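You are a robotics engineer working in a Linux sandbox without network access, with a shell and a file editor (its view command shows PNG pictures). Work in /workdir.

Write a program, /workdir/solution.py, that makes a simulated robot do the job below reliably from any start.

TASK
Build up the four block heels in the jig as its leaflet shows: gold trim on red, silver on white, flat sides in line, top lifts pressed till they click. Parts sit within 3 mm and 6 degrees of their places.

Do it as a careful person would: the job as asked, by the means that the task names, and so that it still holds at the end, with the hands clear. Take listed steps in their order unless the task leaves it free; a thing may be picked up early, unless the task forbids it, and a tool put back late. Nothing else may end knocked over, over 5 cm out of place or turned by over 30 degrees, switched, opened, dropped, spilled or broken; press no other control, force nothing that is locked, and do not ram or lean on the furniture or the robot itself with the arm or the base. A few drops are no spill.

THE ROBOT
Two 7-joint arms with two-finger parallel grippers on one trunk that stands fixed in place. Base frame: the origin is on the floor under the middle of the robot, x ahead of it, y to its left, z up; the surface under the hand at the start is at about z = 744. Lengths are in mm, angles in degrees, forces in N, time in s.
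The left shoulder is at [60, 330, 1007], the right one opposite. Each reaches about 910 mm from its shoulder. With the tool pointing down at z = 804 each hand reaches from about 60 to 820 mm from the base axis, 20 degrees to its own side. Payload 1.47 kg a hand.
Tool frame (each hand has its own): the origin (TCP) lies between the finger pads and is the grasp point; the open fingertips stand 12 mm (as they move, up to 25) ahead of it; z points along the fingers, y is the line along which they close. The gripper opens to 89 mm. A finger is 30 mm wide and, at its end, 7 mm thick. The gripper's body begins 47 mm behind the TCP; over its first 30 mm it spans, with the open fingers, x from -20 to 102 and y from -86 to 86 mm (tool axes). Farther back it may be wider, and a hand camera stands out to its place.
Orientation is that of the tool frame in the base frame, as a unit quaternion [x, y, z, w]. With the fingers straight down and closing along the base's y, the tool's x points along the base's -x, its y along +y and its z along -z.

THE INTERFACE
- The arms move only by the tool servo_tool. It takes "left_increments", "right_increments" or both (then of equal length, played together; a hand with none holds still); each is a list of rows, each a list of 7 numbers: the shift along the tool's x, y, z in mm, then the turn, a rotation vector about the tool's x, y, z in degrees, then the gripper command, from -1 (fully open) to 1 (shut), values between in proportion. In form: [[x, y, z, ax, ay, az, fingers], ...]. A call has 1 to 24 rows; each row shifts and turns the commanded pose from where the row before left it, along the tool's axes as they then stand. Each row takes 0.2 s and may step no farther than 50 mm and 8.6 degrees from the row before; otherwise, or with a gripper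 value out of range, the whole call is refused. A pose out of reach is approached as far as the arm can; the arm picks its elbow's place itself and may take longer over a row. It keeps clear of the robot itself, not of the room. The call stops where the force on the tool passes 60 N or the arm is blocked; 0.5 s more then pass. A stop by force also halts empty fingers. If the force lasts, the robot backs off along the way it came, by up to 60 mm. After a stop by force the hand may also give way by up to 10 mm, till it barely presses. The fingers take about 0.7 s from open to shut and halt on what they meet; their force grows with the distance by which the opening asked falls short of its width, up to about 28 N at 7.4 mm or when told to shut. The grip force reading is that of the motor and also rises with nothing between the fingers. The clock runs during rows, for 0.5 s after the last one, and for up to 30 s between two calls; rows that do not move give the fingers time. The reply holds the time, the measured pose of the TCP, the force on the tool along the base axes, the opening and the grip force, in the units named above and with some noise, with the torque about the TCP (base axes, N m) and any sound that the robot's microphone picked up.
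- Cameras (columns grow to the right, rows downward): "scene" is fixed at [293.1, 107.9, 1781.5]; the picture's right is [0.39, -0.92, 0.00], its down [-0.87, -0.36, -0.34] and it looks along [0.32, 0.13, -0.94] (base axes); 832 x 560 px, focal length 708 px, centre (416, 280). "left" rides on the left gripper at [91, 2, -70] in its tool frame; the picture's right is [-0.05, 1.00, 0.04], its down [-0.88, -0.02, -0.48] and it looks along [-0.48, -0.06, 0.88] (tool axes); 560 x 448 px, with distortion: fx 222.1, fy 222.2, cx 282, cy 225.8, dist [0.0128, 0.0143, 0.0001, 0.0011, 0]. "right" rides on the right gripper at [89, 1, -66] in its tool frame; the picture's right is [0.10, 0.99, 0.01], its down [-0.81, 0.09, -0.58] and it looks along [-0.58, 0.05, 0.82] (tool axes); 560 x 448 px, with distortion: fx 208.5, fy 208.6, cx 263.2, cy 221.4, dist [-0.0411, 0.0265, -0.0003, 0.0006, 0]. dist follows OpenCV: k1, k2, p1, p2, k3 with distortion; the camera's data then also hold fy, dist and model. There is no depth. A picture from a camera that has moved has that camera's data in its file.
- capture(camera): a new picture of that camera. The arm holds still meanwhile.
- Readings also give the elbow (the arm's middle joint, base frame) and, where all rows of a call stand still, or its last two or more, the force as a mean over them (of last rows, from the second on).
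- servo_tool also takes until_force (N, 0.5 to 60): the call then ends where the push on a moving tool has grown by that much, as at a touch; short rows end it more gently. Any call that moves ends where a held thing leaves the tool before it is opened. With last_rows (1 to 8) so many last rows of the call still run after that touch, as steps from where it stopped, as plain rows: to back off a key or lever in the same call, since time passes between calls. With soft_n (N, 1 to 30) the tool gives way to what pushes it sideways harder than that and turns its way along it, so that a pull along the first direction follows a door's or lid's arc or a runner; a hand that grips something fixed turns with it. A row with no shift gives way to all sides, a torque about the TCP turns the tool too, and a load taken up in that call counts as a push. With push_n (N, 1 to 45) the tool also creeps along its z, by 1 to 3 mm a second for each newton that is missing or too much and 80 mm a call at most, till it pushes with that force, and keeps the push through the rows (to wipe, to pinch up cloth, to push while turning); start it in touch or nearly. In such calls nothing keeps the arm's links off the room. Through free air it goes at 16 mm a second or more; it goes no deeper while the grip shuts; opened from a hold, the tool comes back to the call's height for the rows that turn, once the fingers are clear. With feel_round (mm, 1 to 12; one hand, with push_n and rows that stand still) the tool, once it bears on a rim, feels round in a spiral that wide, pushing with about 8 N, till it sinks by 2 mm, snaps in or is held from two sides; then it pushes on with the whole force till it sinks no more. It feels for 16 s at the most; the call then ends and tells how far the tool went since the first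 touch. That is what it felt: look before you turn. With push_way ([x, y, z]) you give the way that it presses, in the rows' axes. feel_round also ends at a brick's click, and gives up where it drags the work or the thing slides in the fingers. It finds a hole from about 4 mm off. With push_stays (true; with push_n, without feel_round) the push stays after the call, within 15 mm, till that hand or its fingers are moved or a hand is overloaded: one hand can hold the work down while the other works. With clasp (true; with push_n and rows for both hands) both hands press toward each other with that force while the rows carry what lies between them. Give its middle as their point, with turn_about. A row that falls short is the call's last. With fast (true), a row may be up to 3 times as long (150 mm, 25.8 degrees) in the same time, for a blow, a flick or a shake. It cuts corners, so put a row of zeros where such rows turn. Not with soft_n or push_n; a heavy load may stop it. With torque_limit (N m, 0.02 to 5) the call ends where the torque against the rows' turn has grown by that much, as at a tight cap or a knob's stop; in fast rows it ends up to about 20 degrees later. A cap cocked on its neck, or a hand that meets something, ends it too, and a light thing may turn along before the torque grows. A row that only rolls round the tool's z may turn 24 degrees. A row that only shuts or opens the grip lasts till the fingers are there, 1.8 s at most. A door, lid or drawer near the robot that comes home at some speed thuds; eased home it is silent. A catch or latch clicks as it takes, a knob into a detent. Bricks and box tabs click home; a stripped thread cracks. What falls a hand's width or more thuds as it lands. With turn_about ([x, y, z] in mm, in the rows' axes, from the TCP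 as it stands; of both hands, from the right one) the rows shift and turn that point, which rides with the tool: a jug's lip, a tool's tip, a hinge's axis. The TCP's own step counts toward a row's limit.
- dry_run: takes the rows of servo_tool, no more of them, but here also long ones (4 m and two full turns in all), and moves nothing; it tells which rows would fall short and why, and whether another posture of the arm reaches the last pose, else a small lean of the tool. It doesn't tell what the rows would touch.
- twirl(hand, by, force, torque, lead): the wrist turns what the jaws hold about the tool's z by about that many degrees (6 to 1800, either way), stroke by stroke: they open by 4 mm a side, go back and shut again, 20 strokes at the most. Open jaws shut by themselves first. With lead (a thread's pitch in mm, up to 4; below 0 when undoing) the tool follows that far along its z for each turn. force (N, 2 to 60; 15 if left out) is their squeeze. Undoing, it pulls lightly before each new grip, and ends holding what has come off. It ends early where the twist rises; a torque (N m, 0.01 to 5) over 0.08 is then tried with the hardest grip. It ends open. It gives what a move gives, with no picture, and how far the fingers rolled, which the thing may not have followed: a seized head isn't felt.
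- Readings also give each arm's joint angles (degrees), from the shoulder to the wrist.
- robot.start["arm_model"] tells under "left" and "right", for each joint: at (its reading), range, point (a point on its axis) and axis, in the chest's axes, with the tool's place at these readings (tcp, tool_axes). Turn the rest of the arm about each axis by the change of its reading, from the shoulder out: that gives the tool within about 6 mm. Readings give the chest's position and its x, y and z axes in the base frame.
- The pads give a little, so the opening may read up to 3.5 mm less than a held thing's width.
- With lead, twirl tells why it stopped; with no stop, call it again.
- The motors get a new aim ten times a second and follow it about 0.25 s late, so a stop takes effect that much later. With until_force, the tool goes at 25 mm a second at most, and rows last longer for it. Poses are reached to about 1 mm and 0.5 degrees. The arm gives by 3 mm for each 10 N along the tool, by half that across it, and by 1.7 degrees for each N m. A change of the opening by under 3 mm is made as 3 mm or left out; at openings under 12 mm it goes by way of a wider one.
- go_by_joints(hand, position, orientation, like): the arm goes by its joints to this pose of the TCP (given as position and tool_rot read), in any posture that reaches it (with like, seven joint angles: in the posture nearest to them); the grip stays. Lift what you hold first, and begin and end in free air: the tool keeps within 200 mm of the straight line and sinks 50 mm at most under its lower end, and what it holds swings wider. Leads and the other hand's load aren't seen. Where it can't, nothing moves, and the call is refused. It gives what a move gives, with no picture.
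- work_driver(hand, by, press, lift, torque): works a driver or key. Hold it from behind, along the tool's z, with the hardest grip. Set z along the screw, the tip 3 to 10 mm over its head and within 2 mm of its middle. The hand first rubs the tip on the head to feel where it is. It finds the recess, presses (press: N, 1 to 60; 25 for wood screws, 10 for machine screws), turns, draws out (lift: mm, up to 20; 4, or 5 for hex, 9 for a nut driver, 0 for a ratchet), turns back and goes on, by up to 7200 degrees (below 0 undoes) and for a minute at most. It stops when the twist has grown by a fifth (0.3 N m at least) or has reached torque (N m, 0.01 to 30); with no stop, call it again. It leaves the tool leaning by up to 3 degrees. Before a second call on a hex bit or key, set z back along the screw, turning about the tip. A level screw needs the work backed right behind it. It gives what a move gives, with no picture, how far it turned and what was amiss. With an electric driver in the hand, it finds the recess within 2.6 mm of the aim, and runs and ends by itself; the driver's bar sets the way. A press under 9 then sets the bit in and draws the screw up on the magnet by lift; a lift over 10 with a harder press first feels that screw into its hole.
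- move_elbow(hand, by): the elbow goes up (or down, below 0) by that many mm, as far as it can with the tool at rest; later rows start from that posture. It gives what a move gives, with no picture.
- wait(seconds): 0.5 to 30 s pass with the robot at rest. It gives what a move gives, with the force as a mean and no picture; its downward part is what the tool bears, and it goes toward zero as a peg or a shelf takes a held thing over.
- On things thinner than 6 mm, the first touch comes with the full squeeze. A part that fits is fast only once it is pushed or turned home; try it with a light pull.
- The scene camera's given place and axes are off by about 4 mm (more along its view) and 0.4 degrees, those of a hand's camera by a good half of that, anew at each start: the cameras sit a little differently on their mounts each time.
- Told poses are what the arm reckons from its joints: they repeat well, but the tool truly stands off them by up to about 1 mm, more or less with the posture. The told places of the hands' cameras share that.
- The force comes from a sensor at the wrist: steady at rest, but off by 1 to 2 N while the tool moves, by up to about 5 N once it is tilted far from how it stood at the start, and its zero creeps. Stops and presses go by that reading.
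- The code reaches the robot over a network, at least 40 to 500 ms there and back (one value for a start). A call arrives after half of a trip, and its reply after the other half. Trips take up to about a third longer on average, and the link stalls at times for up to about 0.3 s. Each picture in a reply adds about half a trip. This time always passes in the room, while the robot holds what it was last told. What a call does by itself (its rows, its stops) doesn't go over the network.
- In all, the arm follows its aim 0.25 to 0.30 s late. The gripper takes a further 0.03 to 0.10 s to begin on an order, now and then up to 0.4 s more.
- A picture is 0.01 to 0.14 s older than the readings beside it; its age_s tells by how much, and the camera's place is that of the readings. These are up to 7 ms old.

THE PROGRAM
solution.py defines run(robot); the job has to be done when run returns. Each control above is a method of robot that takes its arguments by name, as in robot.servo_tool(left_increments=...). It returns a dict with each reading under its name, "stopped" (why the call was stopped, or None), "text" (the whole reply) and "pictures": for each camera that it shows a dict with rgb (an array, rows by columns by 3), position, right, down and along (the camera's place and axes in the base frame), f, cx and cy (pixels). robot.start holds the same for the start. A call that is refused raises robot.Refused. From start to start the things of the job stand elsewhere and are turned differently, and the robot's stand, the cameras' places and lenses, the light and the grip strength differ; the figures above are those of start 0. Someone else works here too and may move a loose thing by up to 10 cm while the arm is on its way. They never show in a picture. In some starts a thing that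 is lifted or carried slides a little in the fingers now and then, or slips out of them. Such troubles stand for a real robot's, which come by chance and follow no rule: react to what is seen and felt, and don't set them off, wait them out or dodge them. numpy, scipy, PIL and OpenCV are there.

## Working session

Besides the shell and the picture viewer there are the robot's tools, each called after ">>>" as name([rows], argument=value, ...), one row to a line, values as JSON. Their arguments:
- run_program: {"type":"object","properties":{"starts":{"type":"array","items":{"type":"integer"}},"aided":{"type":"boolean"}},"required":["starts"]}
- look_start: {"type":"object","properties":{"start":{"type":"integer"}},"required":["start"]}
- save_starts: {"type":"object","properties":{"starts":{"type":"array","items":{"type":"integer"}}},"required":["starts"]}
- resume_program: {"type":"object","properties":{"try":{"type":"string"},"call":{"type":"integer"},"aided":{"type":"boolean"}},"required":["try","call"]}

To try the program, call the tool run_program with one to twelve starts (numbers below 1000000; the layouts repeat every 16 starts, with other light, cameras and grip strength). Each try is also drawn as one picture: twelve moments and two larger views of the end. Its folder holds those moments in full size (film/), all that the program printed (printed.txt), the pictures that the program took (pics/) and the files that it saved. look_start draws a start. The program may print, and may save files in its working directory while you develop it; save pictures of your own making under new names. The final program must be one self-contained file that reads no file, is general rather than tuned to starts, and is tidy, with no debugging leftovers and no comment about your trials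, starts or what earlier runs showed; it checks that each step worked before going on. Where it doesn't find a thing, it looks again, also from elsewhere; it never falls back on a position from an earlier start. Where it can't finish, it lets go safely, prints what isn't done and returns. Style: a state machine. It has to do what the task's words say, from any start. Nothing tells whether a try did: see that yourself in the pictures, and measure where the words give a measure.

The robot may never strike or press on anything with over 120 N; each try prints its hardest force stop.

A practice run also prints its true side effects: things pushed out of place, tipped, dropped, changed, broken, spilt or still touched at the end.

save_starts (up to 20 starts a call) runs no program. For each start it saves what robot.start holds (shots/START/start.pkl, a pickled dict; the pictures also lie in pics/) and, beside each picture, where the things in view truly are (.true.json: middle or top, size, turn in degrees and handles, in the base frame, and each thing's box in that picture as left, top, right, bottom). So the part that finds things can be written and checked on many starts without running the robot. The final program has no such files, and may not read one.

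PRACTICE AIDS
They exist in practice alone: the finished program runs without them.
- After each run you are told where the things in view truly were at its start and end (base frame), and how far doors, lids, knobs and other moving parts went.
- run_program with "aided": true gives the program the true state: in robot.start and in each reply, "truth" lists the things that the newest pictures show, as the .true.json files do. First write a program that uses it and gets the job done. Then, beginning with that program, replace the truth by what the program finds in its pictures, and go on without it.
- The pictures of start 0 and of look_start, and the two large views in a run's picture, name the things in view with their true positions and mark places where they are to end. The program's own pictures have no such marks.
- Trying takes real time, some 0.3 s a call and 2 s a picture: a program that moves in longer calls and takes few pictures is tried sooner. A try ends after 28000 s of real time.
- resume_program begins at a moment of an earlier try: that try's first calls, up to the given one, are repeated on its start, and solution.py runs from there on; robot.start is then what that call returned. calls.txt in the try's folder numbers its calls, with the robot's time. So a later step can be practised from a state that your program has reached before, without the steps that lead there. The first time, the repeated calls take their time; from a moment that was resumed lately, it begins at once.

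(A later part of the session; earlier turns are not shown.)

```bash
cd /workdir && cat r.py && cat build.sh && cat dev/drop.py && wc -l src/*.py && ls runs | tail -20
```

```text
DROP=("heel","keeper"); STOP="tube"; SEED=0
#!/bin/sh
# dev build; "./build.sh final" gives the clean program
cd /workdir
if [ "$1" = final ]; then cat src/*.py | grep -v "^ *note(" > solution.py; else cat src/*.py dev/log.py dev/devjob.py $1 > solution.py; fi
python3 -c "import solution"


# practice only: let parts fall on their way, and let the real recovery deal with them
class DevJob(DevJob):
    def __init__(s, robot):
        s.rng=np.random.default_rng(int(sum(robot.start['left_position'])*10)+SEED); s.dropped=set()
        super().__init__(robot)
    def choose(s):
        if s.step.troubles>=4 or s.step.moves>9:
            print('GAVE UP',s.step); s.step.done=True
            if s.step.kind in('heel','keeper'): return s.finish
        if next((t for t in s.steps if not t.done),s.step).kind==STOP: return s.finish
        return Job.choose(s)
    def carry_over(s):
        arm,part=s.arm,s.part
        if part.kind not in DROP or s.step in s.dropped: return Job.carry_over(s)
        s.dropped.add(s.step)
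        over=s.step.fit.mouth+(50 if part.kind in('heel','keeper') else 30)
        end=shift(z=over)@s.plan.goal@inverse(arm.hold); f=s.rng.choice([0.4,0.7,0.9,1.0])
        p=place_of(arm.pose)*(1-f)+place_of(end)*f; p[2]=end[2,3]+s.rng.uniform(0,20)*(f<1); way=unit(place_of(end-arm.pose)*(1,1,0))*(40 if f<1 else 10)
        T=moved_to(end,p-way)@turn(Y*s.rng.uniform(-1,1)*(25 if part.kind=='heel' else 3))
        if not arm.reaches(T): T=shift(*-way)@end
        s.hands.go(arm,T,part)
        arm.grip=-1.; arm.nudge(way*2,stride=35); arm.open_to(0); arm.nudge(-way/2)
        s.robot.note('! dropped',f)
        raise Trouble('let fall')
  100 src/00_head.py
  175 src/10_view.py
   50 src/15_hand.py
  108 src/20_shape.py
   98 src/25_parts.py
  117 src/30_fit.py
  118 src/35_plan.py
  339 src/37_bench.py
  219 src/40_arm.py
  242 src/50_grasp.py
   93 src/60_move.py
  448 src/70_job.py
 2107 total
023_start9
024_start10
024_start13
024_start14
024_start31
025_start18
025_start19
025_start23
025_start24
025_start47
026_start16
026_start21
026_start22
026_start27
026_start28
026_start33
026_start36
026_start41
026_start42
026_start45
```

>>> run_program(starts=[50,51,52,53,54,55], aided=true)

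```text
start 50: the program ran to its end; ended at 407 s after 152 calls; force stops 0; side effects: none; picture: runs/027_start50/film.png
truly, at the start (base frame, mm): keeper bar middle [718.0, 169.0, 738.0], turned -72.0 degrees; red block heel middle [492.0, 415.0, 755.0], turned -85.0 degrees; steel heel tube middle [752.0, 334.0, 755.0], turned 37.0 degrees; gold trim plate middle [618.0, -236.0, 735.0], turned -41.0 degrees; red block heel middle [658.0, 385.0, 755.0], turned 4.0 degrees; steel heel tube middle [756.0, 300.0, 755.0], turned 18.0 degrees; gold trim plate middle [721.0, -93.0, 735.0], turned -162.0 degrees; white block heel middle [804.0, -247.0, 755.0], turned 10.0 degrees; steel heel tube middle [761.0, 267.0, 755.0], turned -114.0 degrees; silver trim plate middle [815.0, 405.0, 735.0], turned 112.0 degrees; white block heel middle [502.0, -181.0, 755.0], turned -176.0 degrees; steel heel tube middle [766.0, 233.0, 755.0], turned -122.0 degrees; silver trim plate middle [433.0, 144.0, 735.0], turned 110.0 degrees; top lift middle [535.0, 130.0, 740.0], turned 0.0 degrees; top lift middle [816.0, 109.0, 748.0], turned -103.0 degrees; top lift middle [454.0, 33.0, 740.0], turned -116.0 degrees
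truly, at the end (base frame, mm): keeper bar middle [718.0, 169.0, 738.0], turned -72.0 degrees; red block heel middle [530.0, 474.0, 752.0], turned 106.0 degrees; steel heel tube middle [752.0, 334.0, 755.0], turned 37.0 degrees; gold trim plate middle [618.0, -236.0, 735.0], turned -41.0 degrees; red block heel middle [663.0, 384.0, 755.0], turned 3.0 degrees; steel heel tube middle [756.0, 300.0, 755.0], turned 18.0 degrees; gold trim plate middle [721.0, -93.0, 735.0], turned -162.0 degrees; white block heel middle [804.0, -247.0, 755.0], turned 10.0 degrees; steel heel tube middle [761.0, 267.0, 755.0], turned -114.0 degrees; silver trim plate middle [815.0, 405.0, 735.0], turned 112.0 degrees; white block heel middle [502.0, -181.0, 755.0], turned -176.0 degrees; steel heel tube middle [766.0, 233.0, 755.0], turned -122.0 degrees; silver trim plate middle [433.0, 144.0, 735.0], turned 110.0 degrees; top lift middle [535.0, 130.0, 740.0], turned 0.0 degrees; top lift middle [816.0, 109.0, 748.0], turned -103.0 degrees; top lift middle [454.0, 33.0, 740.0], turned -116.0 degrees
heel 1: let fall
heel 1: the fingers met something
heel 1: the fingers met something
heel 1: the fingers met something
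GAVE UP heel 1
Not done: heel 2, heel 3, heel 4, keeper, tube 1, tube 2, tube 3, tube 4, trim 1, trim 2, trim 3, trim 4, lift 1, lift 2, lift 3, lift 4

start 51: the program ran to its end; ended at 2151 s after 934 calls; force stops 0; side effects: none; picture: runs/027_start51/film.png
truly, at the start (base frame, mm): keeper bar middle [702.0, 8.0, 750.0], turned -76.0 degrees; red block heel middle [550.0, -211.0, 767.0], turned -24.0 degrees; steel heel tube middle [677.0, 330.0, 767.0], turned 57.0 degrees; gold trim plate middle [689.0, 405.0, 748.0], turned -68.0 degrees; red block heel middle [597.0, 424.0, 767.0], turned 107.0 degrees; steel heel tube middle [683.0, 298.0, 767.0], turned -44.0 degrees; gold trim plate middle [436.0, 420.0, 748.0], turned -145.0 degrees; white block heel middle [513.0, 289.0, 767.0], turned 127.0 degrees; steel heel tube middle [689.0, 265.0, 767.0], turned 118.0 degrees; silver trim plate middle [438.0, -131.0, 748.0], turned -82.0 degrees; white block heel middle [591.0, -328.0, 767.0], turned -13.0 degrees; steel heel tube middle [694.0, 232.0, 767.0], turned 3.0 degrees; silver trim plate middle [645.0, -159.0, 748.0], turned 54.0 degrees; top lift middle [451.0, -4.0, 752.0], turned 67.0 degrees; top lift middle [680.0, -312.0, 752.0], turned 135.0 degrees; top lift middle [509.0, 179.0, 752.0], turned 115.0 degrees
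truly, at the end (base frame, mm): keeper bar middle [618.0, 50.0, 809.0], turned -82.0 degrees; red block heel middle [600.0, 118.0, 779.0], turned -86.0 degrees; steel heel tube middle [678.0, 331.0, 767.0], turned 57.0 degrees; gold trim plate middle [689.0, 405.0, 748.0], turned -68.0 degrees; red block heel middle [595.0, 193.0, 779.0], turned -86.0 degrees; steel heel tube middle [683.0, 298.0, 767.0], turned -45.0 degrees; gold trim plate middle [436.0, 420.0, 748.0], turned -145.0 degrees; white block heel middle [605.0, 44.0, 779.0], turned -85.0 degrees; steel heel tube middle [689.0, 265.0, 767.0], turned 118.0 degrees; silver trim plate middle [438.0, -131.0, 748.0], turned -82.0 degrees; white block heel middle [610.0, -30.0, 779.0], turned -86.0 degrees; steel heel tube middle [695.0, 233.0, 767.0], turned 3.0 degrees; silver trim plate middle [645.0, -159.0, 748.0], turned 54.0 degrees; top lift middle [451.0, -4.0, 752.0], turned 67.0 degrees; top lift middle [680.0, -312.0, 752.0], turned 135.0 degrees; top lift middle [509.0, 179.0, 752.0], turned 115.0 degrees
heel 1: let fall
heel 2: the part is not where it was
heel 2: let fall
heel 3: let fall
heel 4: let fall
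keeper: let fall
keeper: it is not in its place
keeper: the part is not in sight
keeper: the part is not in sight
keeper: the part is not in sight
keeper: the part is not in sight
keeper: the part is not in sight
keeper: the part is not in sight
keeper: the part is not in sight
keeper: the part is not in sight
Not done: keeper, tube 1, tube 2, tube 3, tube 4, trim 1, trim 2, trim 3, trim 4, lift 1, lift 2, lift 3, lift 4

start 52: the program ran to its end; ended at 1391 s after 551 calls; force stops 0; side effects: none; picture: runs/027_start52/film.png
truly, at the start (base frame, mm): keeper bar middle [655.0, -2.0, 745.0], turned -90.0 degrees; red block heel middle [433.0, 77.0, 762.0], turned -90.0 degrees; steel heel tube middle [745.0, 198.0, 763.0], turned -7.0 degrees; gold trim plate middle [700.0, 263.0, 742.0], turned -35.0 degrees; red block heel middle [478.0, 386.0, 762.0], turned 28.0 degrees; steel heel tube middle [735.0, 165.0, 763.0], turned -167.0 degrees; gold trim plate middle [443.0, -186.0, 742.0], turned -78.0 degrees; white block heel middle [405.0, -286.0, 762.0], turned 4.0 degrees; steel heel tube middle [724.0, 132.0, 763.0], turned -91.0 degrees; silver trim plate middle [583.0, -313.0, 742.0], turned -13.0 degrees; white block heel middle [512.0, -314.0, 762.0], turned 37.0 degrees; steel heel tube middle [713.0, 100.0, 763.0], turned 62.0 degrees; silver trim plate middle [761.0, 267.0, 742.0], turned 61.0 degrees; top lift middle [500.0, -28.0, 747.0], turned 176.0 degrees; top lift middle [517.0, 260.0, 747.0], turned -16.0 degrees; top lift middle [630.0, -234.0, 747.0], turned -144.0 degrees
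truly, at the end (base frame, mm): keeper bar middle [552.0, 11.0, 758.0], turned -89.0 degrees; red block heel middle [588.0, 50.0, 775.0], turned -90.0 degrees; steel heel tube middle [748.0, 198.0, 763.0], turned -8.0 degrees; gold trim plate middle [700.0, 263.0, 742.0], turned -35.0 degrees; red block heel middle [587.0, 127.0, 775.0], turned -88.0 degrees; steel heel tube middle [737.0, 166.0, 763.0], turned -167.0 degrees; gold trim plate middle [443.0, -186.0, 742.0], turned -78.0 degrees; white block heel middle [589.0, -27.0, 775.0], turned -89.0 degrees; steel heel tube middle [727.0, 133.0, 763.0], turned -92.0 degrees; silver trim plate middle [578.0, -312.0, 742.0], turned -10.0 degrees; white block heel middle [590.0, -105.0, 775.0], turned -90.0 degrees; steel heel tube middle [716.0, 100.0, 763.0], turned 59.0 degrees; silver trim plate middle [761.0, 267.0, 742.0], turned 61.0 degrees; top lift middle [505.0, -52.0, 747.0], turned 123.0 degrees; top lift middle [517.0, 260.0, 747.0], turned -16.0 degrees; top lift middle [599.0, -298.0, 755.0], turned 149.0 degrees
heel 1: let fall
heel 1: it is not in its place
heel 1: the part is not where it was
heel 2: let fall
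heel 3: let fall
heel 4: let fall
keeper: let fall
Not done: tube 1, tube 2, tube 3, tube 4, trim 1, trim 2, trim 3, trim 4, lift 1, lift 2, lift 3, lift 4

start 53: the program ran to its end; ended at 918 s after 431 calls; force stops 0; side effects: none; picture: runs/027_start53/film.png
truly, at the start (base frame, mm): keeper bar middle [707.0, -72.0, 743.0], turned -98.0 degrees; red block heel middle [514.0, -232.0, 759.0], turned -106.0 degrees; steel heel tube middle [704.0, 249.0, 759.0], turned 160.0 degrees; gold trim plate middle [756.0, -306.0, 741.0], turned -172.0 degrees; red block heel middle [434.0, 73.0, 759.0], turned 72.0 degrees; steel heel tube middle [722.0, 224.0, 759.0], turned -146.0 degrees; gold trim plate middle [768.0, 342.0, 741.0], turned -42.0 degrees; white block heel middle [521.0, 266.0, 759.0], turned -57.0 degrees; steel heel tube middle [739.0, 199.0, 759.0], turned 168.0 degrees; silver trim plate middle [535.0, 360.0, 741.0], turned -121.0 degrees; white block heel middle [423.0, -139.0, 759.0], turned -172.0 degrees; steel heel tube middle [757.0, 174.0, 759.0], turned -108.0 degrees; silver trim plate middle [539.0, -348.0, 741.0], turned 64.0 degrees; top lift middle [664.0, 293.0, 745.0], turned 109.0 degrees; top lift middle [495.0, -55.0, 745.0], turned 28.0 degrees; top lift middle [659.0, -279.0, 745.0], turned 149.0 degrees
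truly, at the end (base frame, mm): keeper bar middle [480.0, 79.0, 743.0], turned 68.0 degrees; red block heel middle [626.0, 52.0, 770.0], turned -91.0 degrees; steel heel tube middle [704.0, 249.0, 759.0], turned 160.0 degrees; gold trim plate middle [756.0, -306.0, 741.0], turned -172.0 degrees; red block heel middle [629.0, 122.0, 770.0], turned -91.0 degrees; steel heel tube middle [722.0, 224.0, 759.0], turned -146.0 degrees; gold trim plate middle [768.0, 342.0, 741.0], turned -42.0 degrees; white block heel middle [625.0, -16.0, 770.0], turned -92.0 degrees; steel heel tube middle [739.0, 199.0, 759.0], turned 168.0 degrees; silver trim plate middle [535.0, 360.0, 741.0], turned -121.0 degrees; white block heel middle [622.0, -85.0, 770.0], turned -92.0 degrees; steel heel tube middle [757.0, 174.0, 759.0], turned -108.0 degrees; silver trim plate middle [539.0, -348.0, 741.0], turned 64.0 degrees; top lift middle [664.0, 293.0, 745.0], turned 109.0 degrees; top lift middle [495.0, -55.0, 745.0], turned 28.0 degrees; top lift middle [659.0, -279.0, 745.0], turned 149.0 degrees
heel 1: let fall
heel 2: let fall
heel 3: let fall
heel 4: let fall
heel 4: it is not in its place
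keeper: let fall
keeper: it is not in its place
keeper: it is not in its place
keeper: the part is not where it was
GAVE UP keeper
Not done: tube 1, tube 2, tube 3, tube 4, trim 1, trim 2, trim 3, trim 4, lift 1, lift 2, lift 3, lift 4

start 54: the program ran to its end; ended at 1468 s after 645 calls; force stops 0; side effects: none; picture: runs/027_start54/film.png
truly, at the start (base frame, mm): keeper bar middle [661.0, 94.0, 740.0], turned -94.0 degrees; red block heel middle [428.0, 204.0, 755.0], turned -167.0 degrees; steel heel tube middle [734.0, 200.0, 756.0], turned 133.0 degrees; gold trim plate middle [550.0, 229.0, 737.0], turned 99.0 degrees; red block heel middle [503.0, -319.0, 755.0], turned -41.0 degrees; steel heel tube middle [728.0, 170.0, 756.0], turned -19.0 degrees; gold trim plate middle [655.0, -141.0, 737.0], turned 35.0 degrees; white block heel middle [461.0, -166.0, 755.0], turned -103.0 degrees; steel heel tube middle [721.0, 139.0, 756.0], turned -35.0 degrees; silver trim plate middle [536.0, -251.0, 737.0], turned 13.0 degrees; white block heel middle [615.0, 332.0, 755.0], turned 14.0 degrees; steel heel tube middle [715.0, 109.0, 756.0], turned -131.0 degrees; silver trim plate middle [302.0, 268.0, 737.0], turned 134.0 degrees; top lift middle [737.0, -259.0, 742.0], turned 78.0 degrees; top lift middle [542.0, -164.0, 742.0], turned -33.0 degrees; top lift middle [447.0, -24.0, 742.0], turned -85.0 degrees
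truly, at the end (base frame, mm): keeper bar middle [553.0, 33.0, 795.0], turned -88.0 degrees; red block heel middle [558.0, 133.0, 767.0], turned -89.0 degrees; steel heel tube middle [734.0, 200.0, 756.0], turned 133.0 degrees; gold trim plate middle [550.0, 229.0, 737.0], turned 99.0 degrees; red block heel middle [571.0, 65.0, 767.0], turned -88.0 degrees; steel heel tube middle [728.0, 170.0, 756.0], turned -19.0 degrees; gold trim plate middle [655.0, -141.0, 737.0], turned 35.0 degrees; white block heel middle [578.0, -74.0, 767.0], turned -88.0 degrees; steel heel tube middle [721.0, 139.0, 756.0], turned -35.0 degrees; silver trim plate middle [536.0, -251.0, 737.0], turned 13.0 degrees; white block heel middle [574.0, -5.0, 767.0], turned -87.0 degrees; steel heel tube middle [715.0, 109.0, 756.0], turned -131.0 degrees; silver trim plate middle [302.0, 268.0, 737.0], turned 134.0 degrees; top lift middle [737.0, -259.0, 742.0], turned 78.0 degrees; top lift middle [542.0, -164.0, 742.0], turned -33.0 degrees; top lift middle [447.0, -24.0, 742.0], turned -85.0 degrees
heel 1: let fall
heel 1: the part is not where it was
heel 2: let fall
heel 2: the fingers met something
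heel 3: let fall
heel 4: let fall
keeper: let fall
keeper: it is not in its place
keeper: no hand can get at the part
keeper: the part is not in sight
keeper: the part is not in sight
keeper: the part is not in sight
GAVE UP keeper
Not done: tube 1, tube 2, tube 3, tube 4, trim 1, trim 2, trim 3, trim 4, lift 1, lift 2, lift 3, lift 4

start 55: the program ran to its end; ended at 1119 s after 456 calls; force stops 0; side effects: none; picture: runs/027_start55/film.png
truly, at the start (base frame, mm): keeper bar middle [694.0, -36.0, 740.0], turned -80.0 degrees; red block heel middle [406.0, -197.0, 757.0], turned 150.0 degrees; steel heel tube middle [782.0, 219.0, 757.0], turned -127.0 degrees; gold trim plate middle [451.0, 95.0, 737.0], turned -153.0 degrees; red block heel middle [746.0, 323.0, 757.0], turned -129.0 degrees; steel heel tube middle [779.0, 186.0, 757.0], turned -25.0 degrees; gold trim plate middle [691.0, -295.0, 737.0], turned 82.0 degrees; white block heel middle [470.0, -59.0, 757.0], turned -72.0 degrees; steel heel tube middle [776.0, 153.0, 757.0], turned 21.0 degrees; silver trim plate middle [480.0, -329.0, 737.0], turned -7.0 degrees; white block heel middle [446.0, 265.0, 757.0], turned 130.0 degrees; steel heel tube middle [773.0, 119.0, 757.0], turned 3.0 degrees; silver trim plate middle [653.0, 277.0, 737.0], turned 68.0 degrees; top lift middle [565.0, -234.0, 742.0], turned -46.0 degrees; top lift middle [459.0, 35.0, 742.0], turned 179.0 degrees; top lift middle [682.0, -243.0, 742.0], turned -83.0 degrees
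truly, at the end (base frame, mm): keeper bar middle [691.0, -25.0, 743.0], turned -90.0 degrees; red block heel middle [600.0, 19.0, 769.0], turned -87.0 degrees; steel heel tube middle [782.0, 219.0, 757.0], turned -127.0 degrees; gold trim plate middle [451.0, 95.0, 737.0], turned -153.0 degrees; red block heel middle [594.0, 94.0, 769.0], turned -87.0 degrees; steel heel tube middle [779.0, 186.0, 757.0], turned -25.0 degrees; gold trim plate middle [691.0, -295.0, 737.0], turned 82.0 degrees; white block heel middle [608.0, -131.0, 769.0], turned -87.0 degrees; steel heel tube middle [776.0, 153.0, 757.0], turned 21.0 degrees; silver trim plate middle [480.0, -329.0, 737.0], turned -7.0 degrees; white block heel middle [604.0, -55.0, 769.0], turned -88.0 degrees; steel heel tube middle [773.0, 119.0, 757.0], turned 3.0 degrees; silver trim plate middle [653.0, 277.0, 737.0], turned 68.0 degrees; top lift middle [565.0, -234.0, 742.0], turned -46.0 degrees; top lift middle [459.0, 35.0, 742.0], turned 179.0 degrees; top lift middle [682.0, -243.0, 742.0], turned -83.0 degrees
heel 1: let fall
heel 1: it is not in its place
heel 2: let fall
heel 3: the left arm was stopped on its way: stopped (left hand): the held thing left the tool; the commanded pose is now the measured one
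heel 3: it is not in its place
heel 4: the part is not where it was
heel 4: let fall
keeper: let fall
keeper: it is not in its place
keeper: the fingers did not get the part
keeper: no hand can get at the part
GAVE UP keeper
Not done: tube 1, tube 2, tube 3, tube 4, trim 1, trim 2, trim 3, trim 4, lift 1, lift 2, lift 3, lift 4
```

```bash
cd /workdir && cat src/70_job.py
```

```text
# ------------------------------------------------------------------ the job

@dataclasses.dataclass
class Fit:
    """How a kind of part goes in.

    Its seat lies so high over the jig's plate.  At mouth over the seat it meets its
    counterpart, and at release over the seat it is let go.  It is lowered aside of its
    seat, toward the nests' open side, and in the end pressed with so many newtons.  It is
    straightened if it is out of line by more than twist.
    """

    seat: float
    mouth: float
    release: float = 0.0
    aside: float = 0.0
    press: float = 0.0
    twist: float = 180.0


FITS = {"heel": Fit(0, 8, aside=1.5, twist=3),
        "keeper": Fit(0, PIN_HEIGHT, release=13, press=8),
        "tube": Fit(TUBE_TOP - TUBE_LENGTH, TUBE_LENGTH + HEEL_HEIGHT - TUBE_TOP, release=12),
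        "trim": Fit(HEEL_HEIGHT, TUBE_TOP - HEEL_HEIGHT, twist=2.5),
        "lift": Fit(HEEL_HEIGHT + TRIM_HEIGHT, LIFT_PIN - 1, press=50, twist=2.5)}
SURVEY_SHIFTS = (0, 0), (70, 90), (-30, -90), (45, -40)
MOST_TROUBLES = 10


class Step:
    """One part's place in the leaflet's order."""

    def __init__(self, kind, nest):
        self.kind, self.nest, self.fit = kind, nest, FITS[kind]
        self.part, self.pressed, self.done = None, False, False
        self.troubles = self.moves = self.straightenings = self.clicks_before = 0
        self.survey_shifts = itertools.cycle(SURVEY_SHIFTS)

    def __str__(self):
        return self.kind if self.kind == "keeper" else f"{self.kind} {self.nest + 1}"


class Job:
    """The state machine: each state is a method that returns the next state."""

    def __init__(self, robot):
        self.robot, self.bench = robot, Bench()
        self.hands = Hands(robot, self.bench)
        self.steps = [Step(kind, nest) for kind in FITS for nest in range(COUNTS[kind])]
        self.step, self.arm, self.views = self.steps[0], self.hands.arms[0], []
        self.plan = self.origin = self.lost_at = self.crooked = None
        self.tries = 0

    def run(self):
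        state = self.survey
        while state:
            try:
                state = state()
            except (Trouble, self.robot.Refused) as trouble:
                print(f"{self.step}: {trouble}")
                self.step.troubles += 1
                state = self.recover if self.step.troubles < MOST_TROUBLES + 2 else self.finish
        undone = [str(step) for step in self.steps if not step.done]
        print("Not done: " + ", ".join(undone) if undone else "All four heels are built up.")

    # What the states share.

    @property
    def part(self):
        return self.step.part

    def seat(self):
        bench = self.bench
        if self.step.kind == "keeper":
            return bench.jig.pose @ shift(PIN_X * bench.scale)
        return bench.nest(self.step.nest) @ shift(z=self.step.fit.seat * bench.scale)

    def planner(self):
        return Planner(self.bench, self.hands.arms, self.part, self.seat())

    def loose_parts(self):
        """The known parts that would do for this step, the one at hand first."""
        label = self.bench.labels[self.step.nest]
        colour = {"heel": label, "trim": TRIM_FOR[label]}.get(self.step.kind)
        built_in = [step.part for step in self.steps if step.done]
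        parts = [part for part in self.bench.all_of(self.step.kind)
                 if part.colour == colour and part not in built_in]
        return sorted(parts, key=lambda part: (part is not self.part, -part.place[1]))

    def see_held(self, view, carried):
        """Bring the part's pose in the fingers up to date; on its way it may have slid down."""
        arm, part = self.arm, self.part
        pose = view.tool @ arm.hold
        if carried and part.kind != "tube":
            slid = [shift(z=-depth) @ pose for depth in np.arange(0, 14, 0.5)]
            scores = [edge_scores(view, part.shape, lower, offsets_within(0.5, 0.5)).max()
                      + 0.1 * (lower is slid[0]) for lower in slid]
            pose = slid[np.argmax(scores)]
        leeway = 1.5, 1, 0.3 if carried else 0.03, 0.5, 3, 0.01 if part.kind == "tube" else 4
        axes = turn(Z * bearing(np.cross(view.tool[:3, 1], Z)))
        pose, share = refit([view], part.shape, pose, leeway, axes=axes)
        note("held", part, pose, share, view)
        if share > 0.45:
            part.pose, arm.hold = pose, inverse(view.tool) @ pose
        return share > 0.45 or part.kind == "tube"

    def touch(self, ways, relief, depth):
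        """Lower shut fingers at the easiest of some poses till they touch; returns that pose."""
        self.arm, tool = min(ways, key=lambda way: strain(*way, [0], relief, 0)
                             + 2 * (way[0] is not self.arm))
        self.hands.go(self.arm, shift(z=45) @ tool)
        self.arm.open_to(0)
        self.arm.sink_to(tool[2, 3] - depth, 3)
        return tool

    def inspect(self, point):
        """Look at a spot from three sides for the part that is missing."""
        bench, kind, arm = self.bench, self.step.kind, self.hands.nearest(point)
        point, distance = np.append(point[:2], bench.level), {"tube": 110, "keeper": 190}.get(kind, 150)
        views = [self.hands.look(arm, point, distance, spin) for spin in (-100, 0, 100)]
        note("lost", views, point)
        bench.find(kind, views, bench.odd_spots(views, point, 80))
        if not bench.lacks(kind):
            self.step.part = bench.all_of(kind)[-1]

    # The states.

    def survey(self):
        """Look over the bench and find the jig."""
        self.views = self.hands.survey(next(self.step.survey_shifts))
        self.bench.find_jig(self.views)
        self.bench.calibrate(self.views, [arm.mount_error for arm in self.hands.arms])
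        self.bench.carve(self.views)
        return self.measure_jig

    def measure_jig(self):
        """Look at the jig closely with both hands."""
        bench = self.bench
        for arm in reversed(self.hands.arms):
            point = min((place_of(bench.nest(k)) for k in (0.5, 2.5)),
                        key=lambda point: norm(point - arm.shoulder))
            self.views += [self.hands.look(arm, point, 125, spin, lean)
                           for spin, lean in ((-100, 0), (0, 30), (0, 0), (100, 0))]
        bench.calibrate(self.views, [arm.mount_error for arm in self.hands.arms])
        return self.touch_jig

    def touch_jig(self):
        """Feel in an empty nest how high the jig's plate lies."""
        bench = self.bench
        ways = [(arm, bench.nest(k) @ pinch((-4, 0, 0), yaw, 0, 0))
                for arm in self.hands.arms for k in range(4) for yaw in range(0, 360, 90)]
        tool = self.touch(ways, bench.relief(without=bench.jig), 9)
        height = place_of(self.arm.pose - tool)[2]
        self.arm.nudge(Z * 45)
        if abs(height) > 7:
            raise Trouble("the jig is not where it was seen")
        note("plate", height)
        bench.jig.pose = shift(z=height) @ bench.jig.pose
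        bench.calibrate(self.views, [arm.mount_error for arm in self.hands.arms], 0.01)
        return self.find_parts

    def find_parts(self):
        """Find the nests' labels, the racks and the parts in the pictures taken so far."""
        bench = self.bench
        bench.read_labels(self.views)
        bench.carve(self.views)
        for kind in COUNTS:
            bench.find(kind, self.views)
        bench.usual_oddities = bench.oddities(self.views)
        self.views, self.lost_at = [], bench.jig.place
        return self.choose

    def choose(self):
        """Take up the leaflet's next step, and plan its part's next move."""
        waiting = [step for step in self.steps if not step.done]
        if not waiting or max(waiting[0].troubles, waiting[0].moves / 2) >= MOST_TROUBLES:
            return self.finish
        self.step, self.plan = waiting[0], None
        self.step.moves += 1
        if not self.loose_parts():
            return self.sweep
        for part in self.loose_parts():
            self.step.part = part
            self.plan = self.planner().best()
            if self.plan:
                self.arm = self.plan.arm
                return self.approach
        if self.step.kind == "keeper":
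            return self.shove
        raise Trouble("no hand can get at the part")

    def shove(self):
        """Swing the keeper off the jig's edge, so that a finger fits between them."""
        way = self.planner().shove()
        if not way:
            raise Trouble("no hand can get at the part")
        self.arm, (start, *stops) = way
        self.hands.go(self.arm, shift(z=60) @ start)
        self.arm.open_to(0)
        if not (self.bench.see_again(self.part, [self.arm.picture()], 2, [0])
                and self.arm.close_in(start, (20, 0))):
            raise Trouble("the part is not where it was")
        for stop in stops:
            self.arm.slide(stop, 3, until_force=8)
        self.arm.nudge(3 * unit(place_of(start - stops[0])))
        self.arm.nudge(Z * 60, stride=10)
        return self.search

    def approach(self):
        """Bring the open fingers round the part, looking at it on the way."""
        arm, part, grasp = self.arm, self.part, self.plan.grasp
        if part.kind == "keeper":
            spin = wrap(2 * (yaw_of(part.pose) - arm.azimuth(part.place))) / 2
            if not self.bench.see_again(part, [self.hands.look(arm, part.place, 160, spin)]):
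                raise Trouble("the part is not where it was")
        self.hands.go(arm, shift(z=60) @ part.pose @ grasp.tool)
        arm.open_to(grasp.opening)
        for reach, heights in ((6, [28]), (3, [14, 5, 0])):
            if not self.bench.see_again(part, [arm.picture()], reach):
                raise Trouble("the part is not where it was")
            tool = part.pose @ grasp.tool
            if not arm.close_in(tool, heights) and place_of(arm.pose - tool)[2] > 2.5:
                raise Trouble("the fingers met something")
        if grasp.on_floor:
            arm.sink_to(tool[2, 3] - 6, 1)
            arm.nudge(Z * (0.6 + tip_reach(grasp.width) - tip_reach(grasp.opening)))
        return self.grip

    def grip(self):
        """Shut the fingers, see how the part sits in them, and lift it."""
        arm, part, grasp = self.arm, self.part, self.plan.grasp
        arm.open_to(0)
        least = LEAST_HOLD if grasp.good_for < SEATING else max(grasp.width - 4.5, LEAST_HOLD)
        if not least < arm.gap < grasp.opening - 2:
            arm.open_to(grasp.opening)
            raise Trouble("the fingers did not get the part")
        self.origin, self.tries = part.pose, 0
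        arm.hold = inverse(arm.pose) @ part.pose
        arm.hold[1, 3] = inverse(grasp.tool)[1, 3]
        self.see_held(arm.picture(), carried=False)
        if arm.nudge(Z * 60, stride=8)["stopped"] or not arm.holding:
            raise Trouble("the part did not come along")
        return self.carry_over if self.plan.final else self.put_down

    def put_down(self):
        """Set the part down on the mat."""
        arm, part, plan = self.arm, self.part, self.plan
        tool = plan.goal @ plan.grasp.tool
        self.hands.go(arm, shift(z=45) @ tool, part)
        arm.sink_to(tool[2, 3] - 6, 3)
        arm.open_to(plan.grasp.opening)
        part.pose, arm.hold = plan.goal, None
        arm.nudge(Z * 60, stride=12)
        steady = plan.grasp.good_for > CARRYING and tilt_of(self.origin) < 60
        return self.choose if steady and self.bench.see_again(part, [arm.picture()]) else self.search

    def carry_over(self):
        """Bring the part over its seat, and see both of them in one picture."""
        arm, part, plan, bench = self.arm, self.part, self.plan, self.bench
        self.tries += 1
        over = self.step.fit.mouth + (50 if part.kind in ("heel", "keeper") else 30)
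        self.hands.go(arm, shift(z=over) @ plan.goal @ inverse(arm.hold), part)
        if part.kind in ("heel", "keeper", "tube"):
            arm.nudge(-Z * 12)
        view = arm.picture()
        if not arm.holding or not self.see_held(view, carried=True):
            raise Trouble("the part has slipped")
        if part.kind in ("heel", "keeper"):
            bench.see_again(bench.jig, [view], 3, [0])
        seat, nest = self.seat(), bench.nest(self.step.nest)
        if part.kind == "tube":
            seat[:2, 3] = dark_spot(view, carry(nest, Z * HEEL_HEIGHT * bench.scale),
                                    HEEL_BORE * bench.scale)[0][:2]
        elif part.kind in ("trim", "lift"):
            mouth = bench.tube_mouth(view, carry(nest, Z * TUBE_TOP * bench.scale))
            seat[:2, 3] = seat[:2, 3] if mouth is None else mouth[:2]
        note("spot", place_of(seat - self.seat())[:2])
        plan.goal = seat @ turn(Z * 30 * round((yaw_of(plan.goal) - yaw_of(seat)) / 30))
        return self.insert

    def insert(self):
        """Lower the part into its seat, feeling round for the way in where it meets a rim."""
        arm, goal, fit, scale = self.arm, self.plan.goal, self.step.fit, self.bench.scale
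        tool = goal @ inverse(arm.hold)
        lowest = tool[2, 3] + (fit.release * scale or -3)
        entered = tool[2, 3] + scale * (0.6 * fit.release + 0.4 * fit.mouth)
        self.step.clicks_before = self.hands.clicks
        entry = shift(*-fit.aside * goal[:3, 0]) @ tool
        if arm.close_in(entry, fit.mouth * scale + np.array([9, 6, 3])):
            arm.slide(moved_to(entry, (*entry[:2, 3], lowest)), 1.5, until_force=4)
        note("left", arm.pose[2, 3] - tool[2, 3])
        if arm.pose[2, 3] > entered and arm.holding:
            if self.step.kind == "lift" and self.tries != 2:
                arm.tap_round(entered)
            else:
                arm.feel_round(1 + 2 * self.tries, 6)
            arm.sink_to(lowest)
            note("felt", place_of(arm.pose - tool))
        if arm.pose[2, 3] > entered or norm(place_of(arm.pose - tool)[:2]) > 7 or not arm.holding:
            raise Trouble("it did not go in")
        if fit.aside:
            arm.slide(moved_to(tool, (*tool[:2, 3], arm.pose[2, 3] + 0.3)), 0.7, until_force=3)
        return self.release

    def release(self):
        """Let the seated part go without a jerk, and rise."""
        arm, part = self.arm, self.part
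        arm.ease()
        arm.open_to(self.plan.grasp.width + 8)
        part.pose, arm.hold = self.plan.goal, None
        arm.nudge(Z * (50 if part.kind in ("heel", "keeper") else 35), stride=10)
        return self.check

    def check(self):
        """See that the part sits in its place; after a trouble, from three sides."""
        step, part, bench = self.step, self.part, self.bench
        views, expected = [self.arm.picture()], part.pose
        if (step.troubles and part.kind == "trim" or not bench.see_again(part, views, 2)
                or norm(place_of(part.pose - expected)) > 2):
            part.pose = expected
            views += [self.hands.look(self.arm, part.place, 90, spin) for spin in (-70, 70)]
            if not bench.see_again(part, views, 3, range(0, 360, 8)) and not step.pressed:
                raise Trouble("it is not in its place")
        return self.check_line

    def check_line(self):
        """See that the flat sides are in line; a lift may have turned the plate under it."""
        step, part, seat = self.step, self.part, self.seat()
        limits = {part: step.fit.twist + 1.5 * step.pressed}
        if part.kind == "lift" and not step.pressed:
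            trim = next(other.part for other in self.steps
                        if (other.kind, other.nest) == ("trim", step.nest))
            spin = np.clip(wrap(yaw_of(seat) + 180 - self.arm.azimuth(part.place)), -165, 165)
            if self.bench.see_flat_sides(part, trim, self.hands.look(self.arm, part.place, 75, spin)):
                limits = {trim: FITS["trim"].twist + 0.5, **limits}
        for thing, limit in limits.items():
            error = inverse(seat) @ thing.pose
            note("error", thing.kind, place_of(error), yaw_of(error))
            turned = abs(yaw_of(error)) > limit + step.straightenings / 5
            shifted = thing.kind == "heel" and norm(place_of(error)[:2]) > 1.8
            if (turned or shifted) and step.straightenings < 8:
                self.crooked = thing
                return self.straighten
        if step.fit.press and not step.pressed:
            return self.press
        step.done = True
        return self.choose

    def straighten(self):
        """Take hold of a seated part again and turn it in line; a lift is then pressed anew."""
        step, part, plan = self.step, self.crooked, self.plan
        note("! straighten", part.kind, round(yaw_of(inverse(self.seat()) @ part.pose), 1))
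        self.arm = arm = plan.arm
        step.straightenings, step.pressed = step.straightenings + 1, False
        tool = part.pose @ plan.grasp.tool
        self.hands.go(arm, shift(z=40) @ tool)
        arm.open_to(plan.grasp.width + 10)
        if not arm.close_in(tool, (18, 6, 0.5)):
            raise Trouble("the fingers met something")
        arm.open_to(0)
        goal = self.seat() if part.kind == "heel" else moved_to(self.seat(), part.place)
        arm.slide(goal @ inverse(part.pose) @ arm.aim, 1, until_force=5)
        plan.goal, part.pose = goal @ inverse(part.pose) @ self.part.pose, goal
        return self.release

    def press(self):
        """Press the keeper down on its pins, or a top lift in till it clicks."""
        step, part, bench = self.step, self.part, self.bench
        if part.kind == "keeper":
            top, yaws = self.seat() @ shift(-6, 0, KEEPER_HEIGHT * bench.scale), (90, -90)
        else:
            top, yaws = part.pose @ shift(z=LIFT_HEIGHT * bench.scale), range(0, 360, 30)
        ways = [(arm, top @ pinch((0, 0, 0), yaw, 0, 0)) for arm in self.hands.arms for yaw in yaws]
        tool = self.touch(ways, bench.relief(without=part), 5)
        arm = self.arm
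        if abs(place_of(arm.pose - tool)[2]) < 4.5:
            arm.press(step.fit.press * (0.6 if self.hands.clicks > step.clicks_before else 1))
        left = place_of(arm.pose - tool)[2]
        note("left", left)
        arm.nudge(Z * 45)
        arm.open_to(50)
        clicked = self.hands.clicks > step.clicks_before
        step.pressed = clicked and left > -4.5 if part.kind == "lift" else abs(left) < 2.5
        if not step.pressed:
            raise Trouble("it does not go home")
        return self.check

    def recover(self):
        """Back off after a trouble, and decide how to go on."""
        arm, part, plan = self.arm, self.part, self.plan
        if not self.bench.labels:
            return self.survey if self.step.troubles < len(SURVEY_SHIFTS) else self.finish
        arm.ease()
        carried = arm.hold is not None
        if carried:
            part.pose = arm.pose @ arm.hold
        if arm.pose[2, 3] < self.bench.level + 130:
            arm.nudge(Z * 45, stride=5)
        if arm.holding and plan.final and self.tries < 3:
            return self.carry_over
        if arm.holding:
            part.pose, plan.final = self.origin, False
            plan.goal = self.planner().resting_place(arm, plan.grasp)
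            return self.put_down
        arm.hold = None
        if carried and plan.final and norm(place_of(part.pose - plan.goal)[:2]) < 8:
            part.pose = plan.goal
            arm.open_to(50)
            return self.check
        return self.search if self.step.troubles < MOST_TROUBLES else self.finish

    def search(self):
        """Look for the step's part round where it was last."""
        if self.part:
            self.bench.things.remove(self.part)
            self.lost_at, self.step.part = self.part.place, None
            self.inspect(self.lost_at)
        return self.choose if self.part else self.sweep

    def sweep(self):
        """Look for a missing part over the whole bench, and closely where something is odd."""
        bench, kind = self.bench, self.step.kind
        views = self.hands.survey(next(self.step.survey_shifts))
        bench.find("tube rack", views)
        bench.find(kind, views)
        for spot in bench.odd_spots(views, self.lost_at, 400):
            if bench.lacks(kind):
                with contextlib.suppress(Trouble):
                    self.inspect(spot)
        if not self.loose_parts():
            raise Trouble("the part is not in sight")
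        return self.choose

    def finish(self):
        """Let go of whatever is still held, and bring the hands clear."""
        if self.arm.holding:
            self.arm.sink_to(self.bench.level, 5)
            self.arm.open_to(self.plan.grasp.opening)
            self.arm.nudge(Z * 60, stride=12)
        for arm in self.hands.arms:
            with contextlib.suppress(Trouble):
                self.hands.park(arm)


def run(robot):
    Job(robot).run()
```

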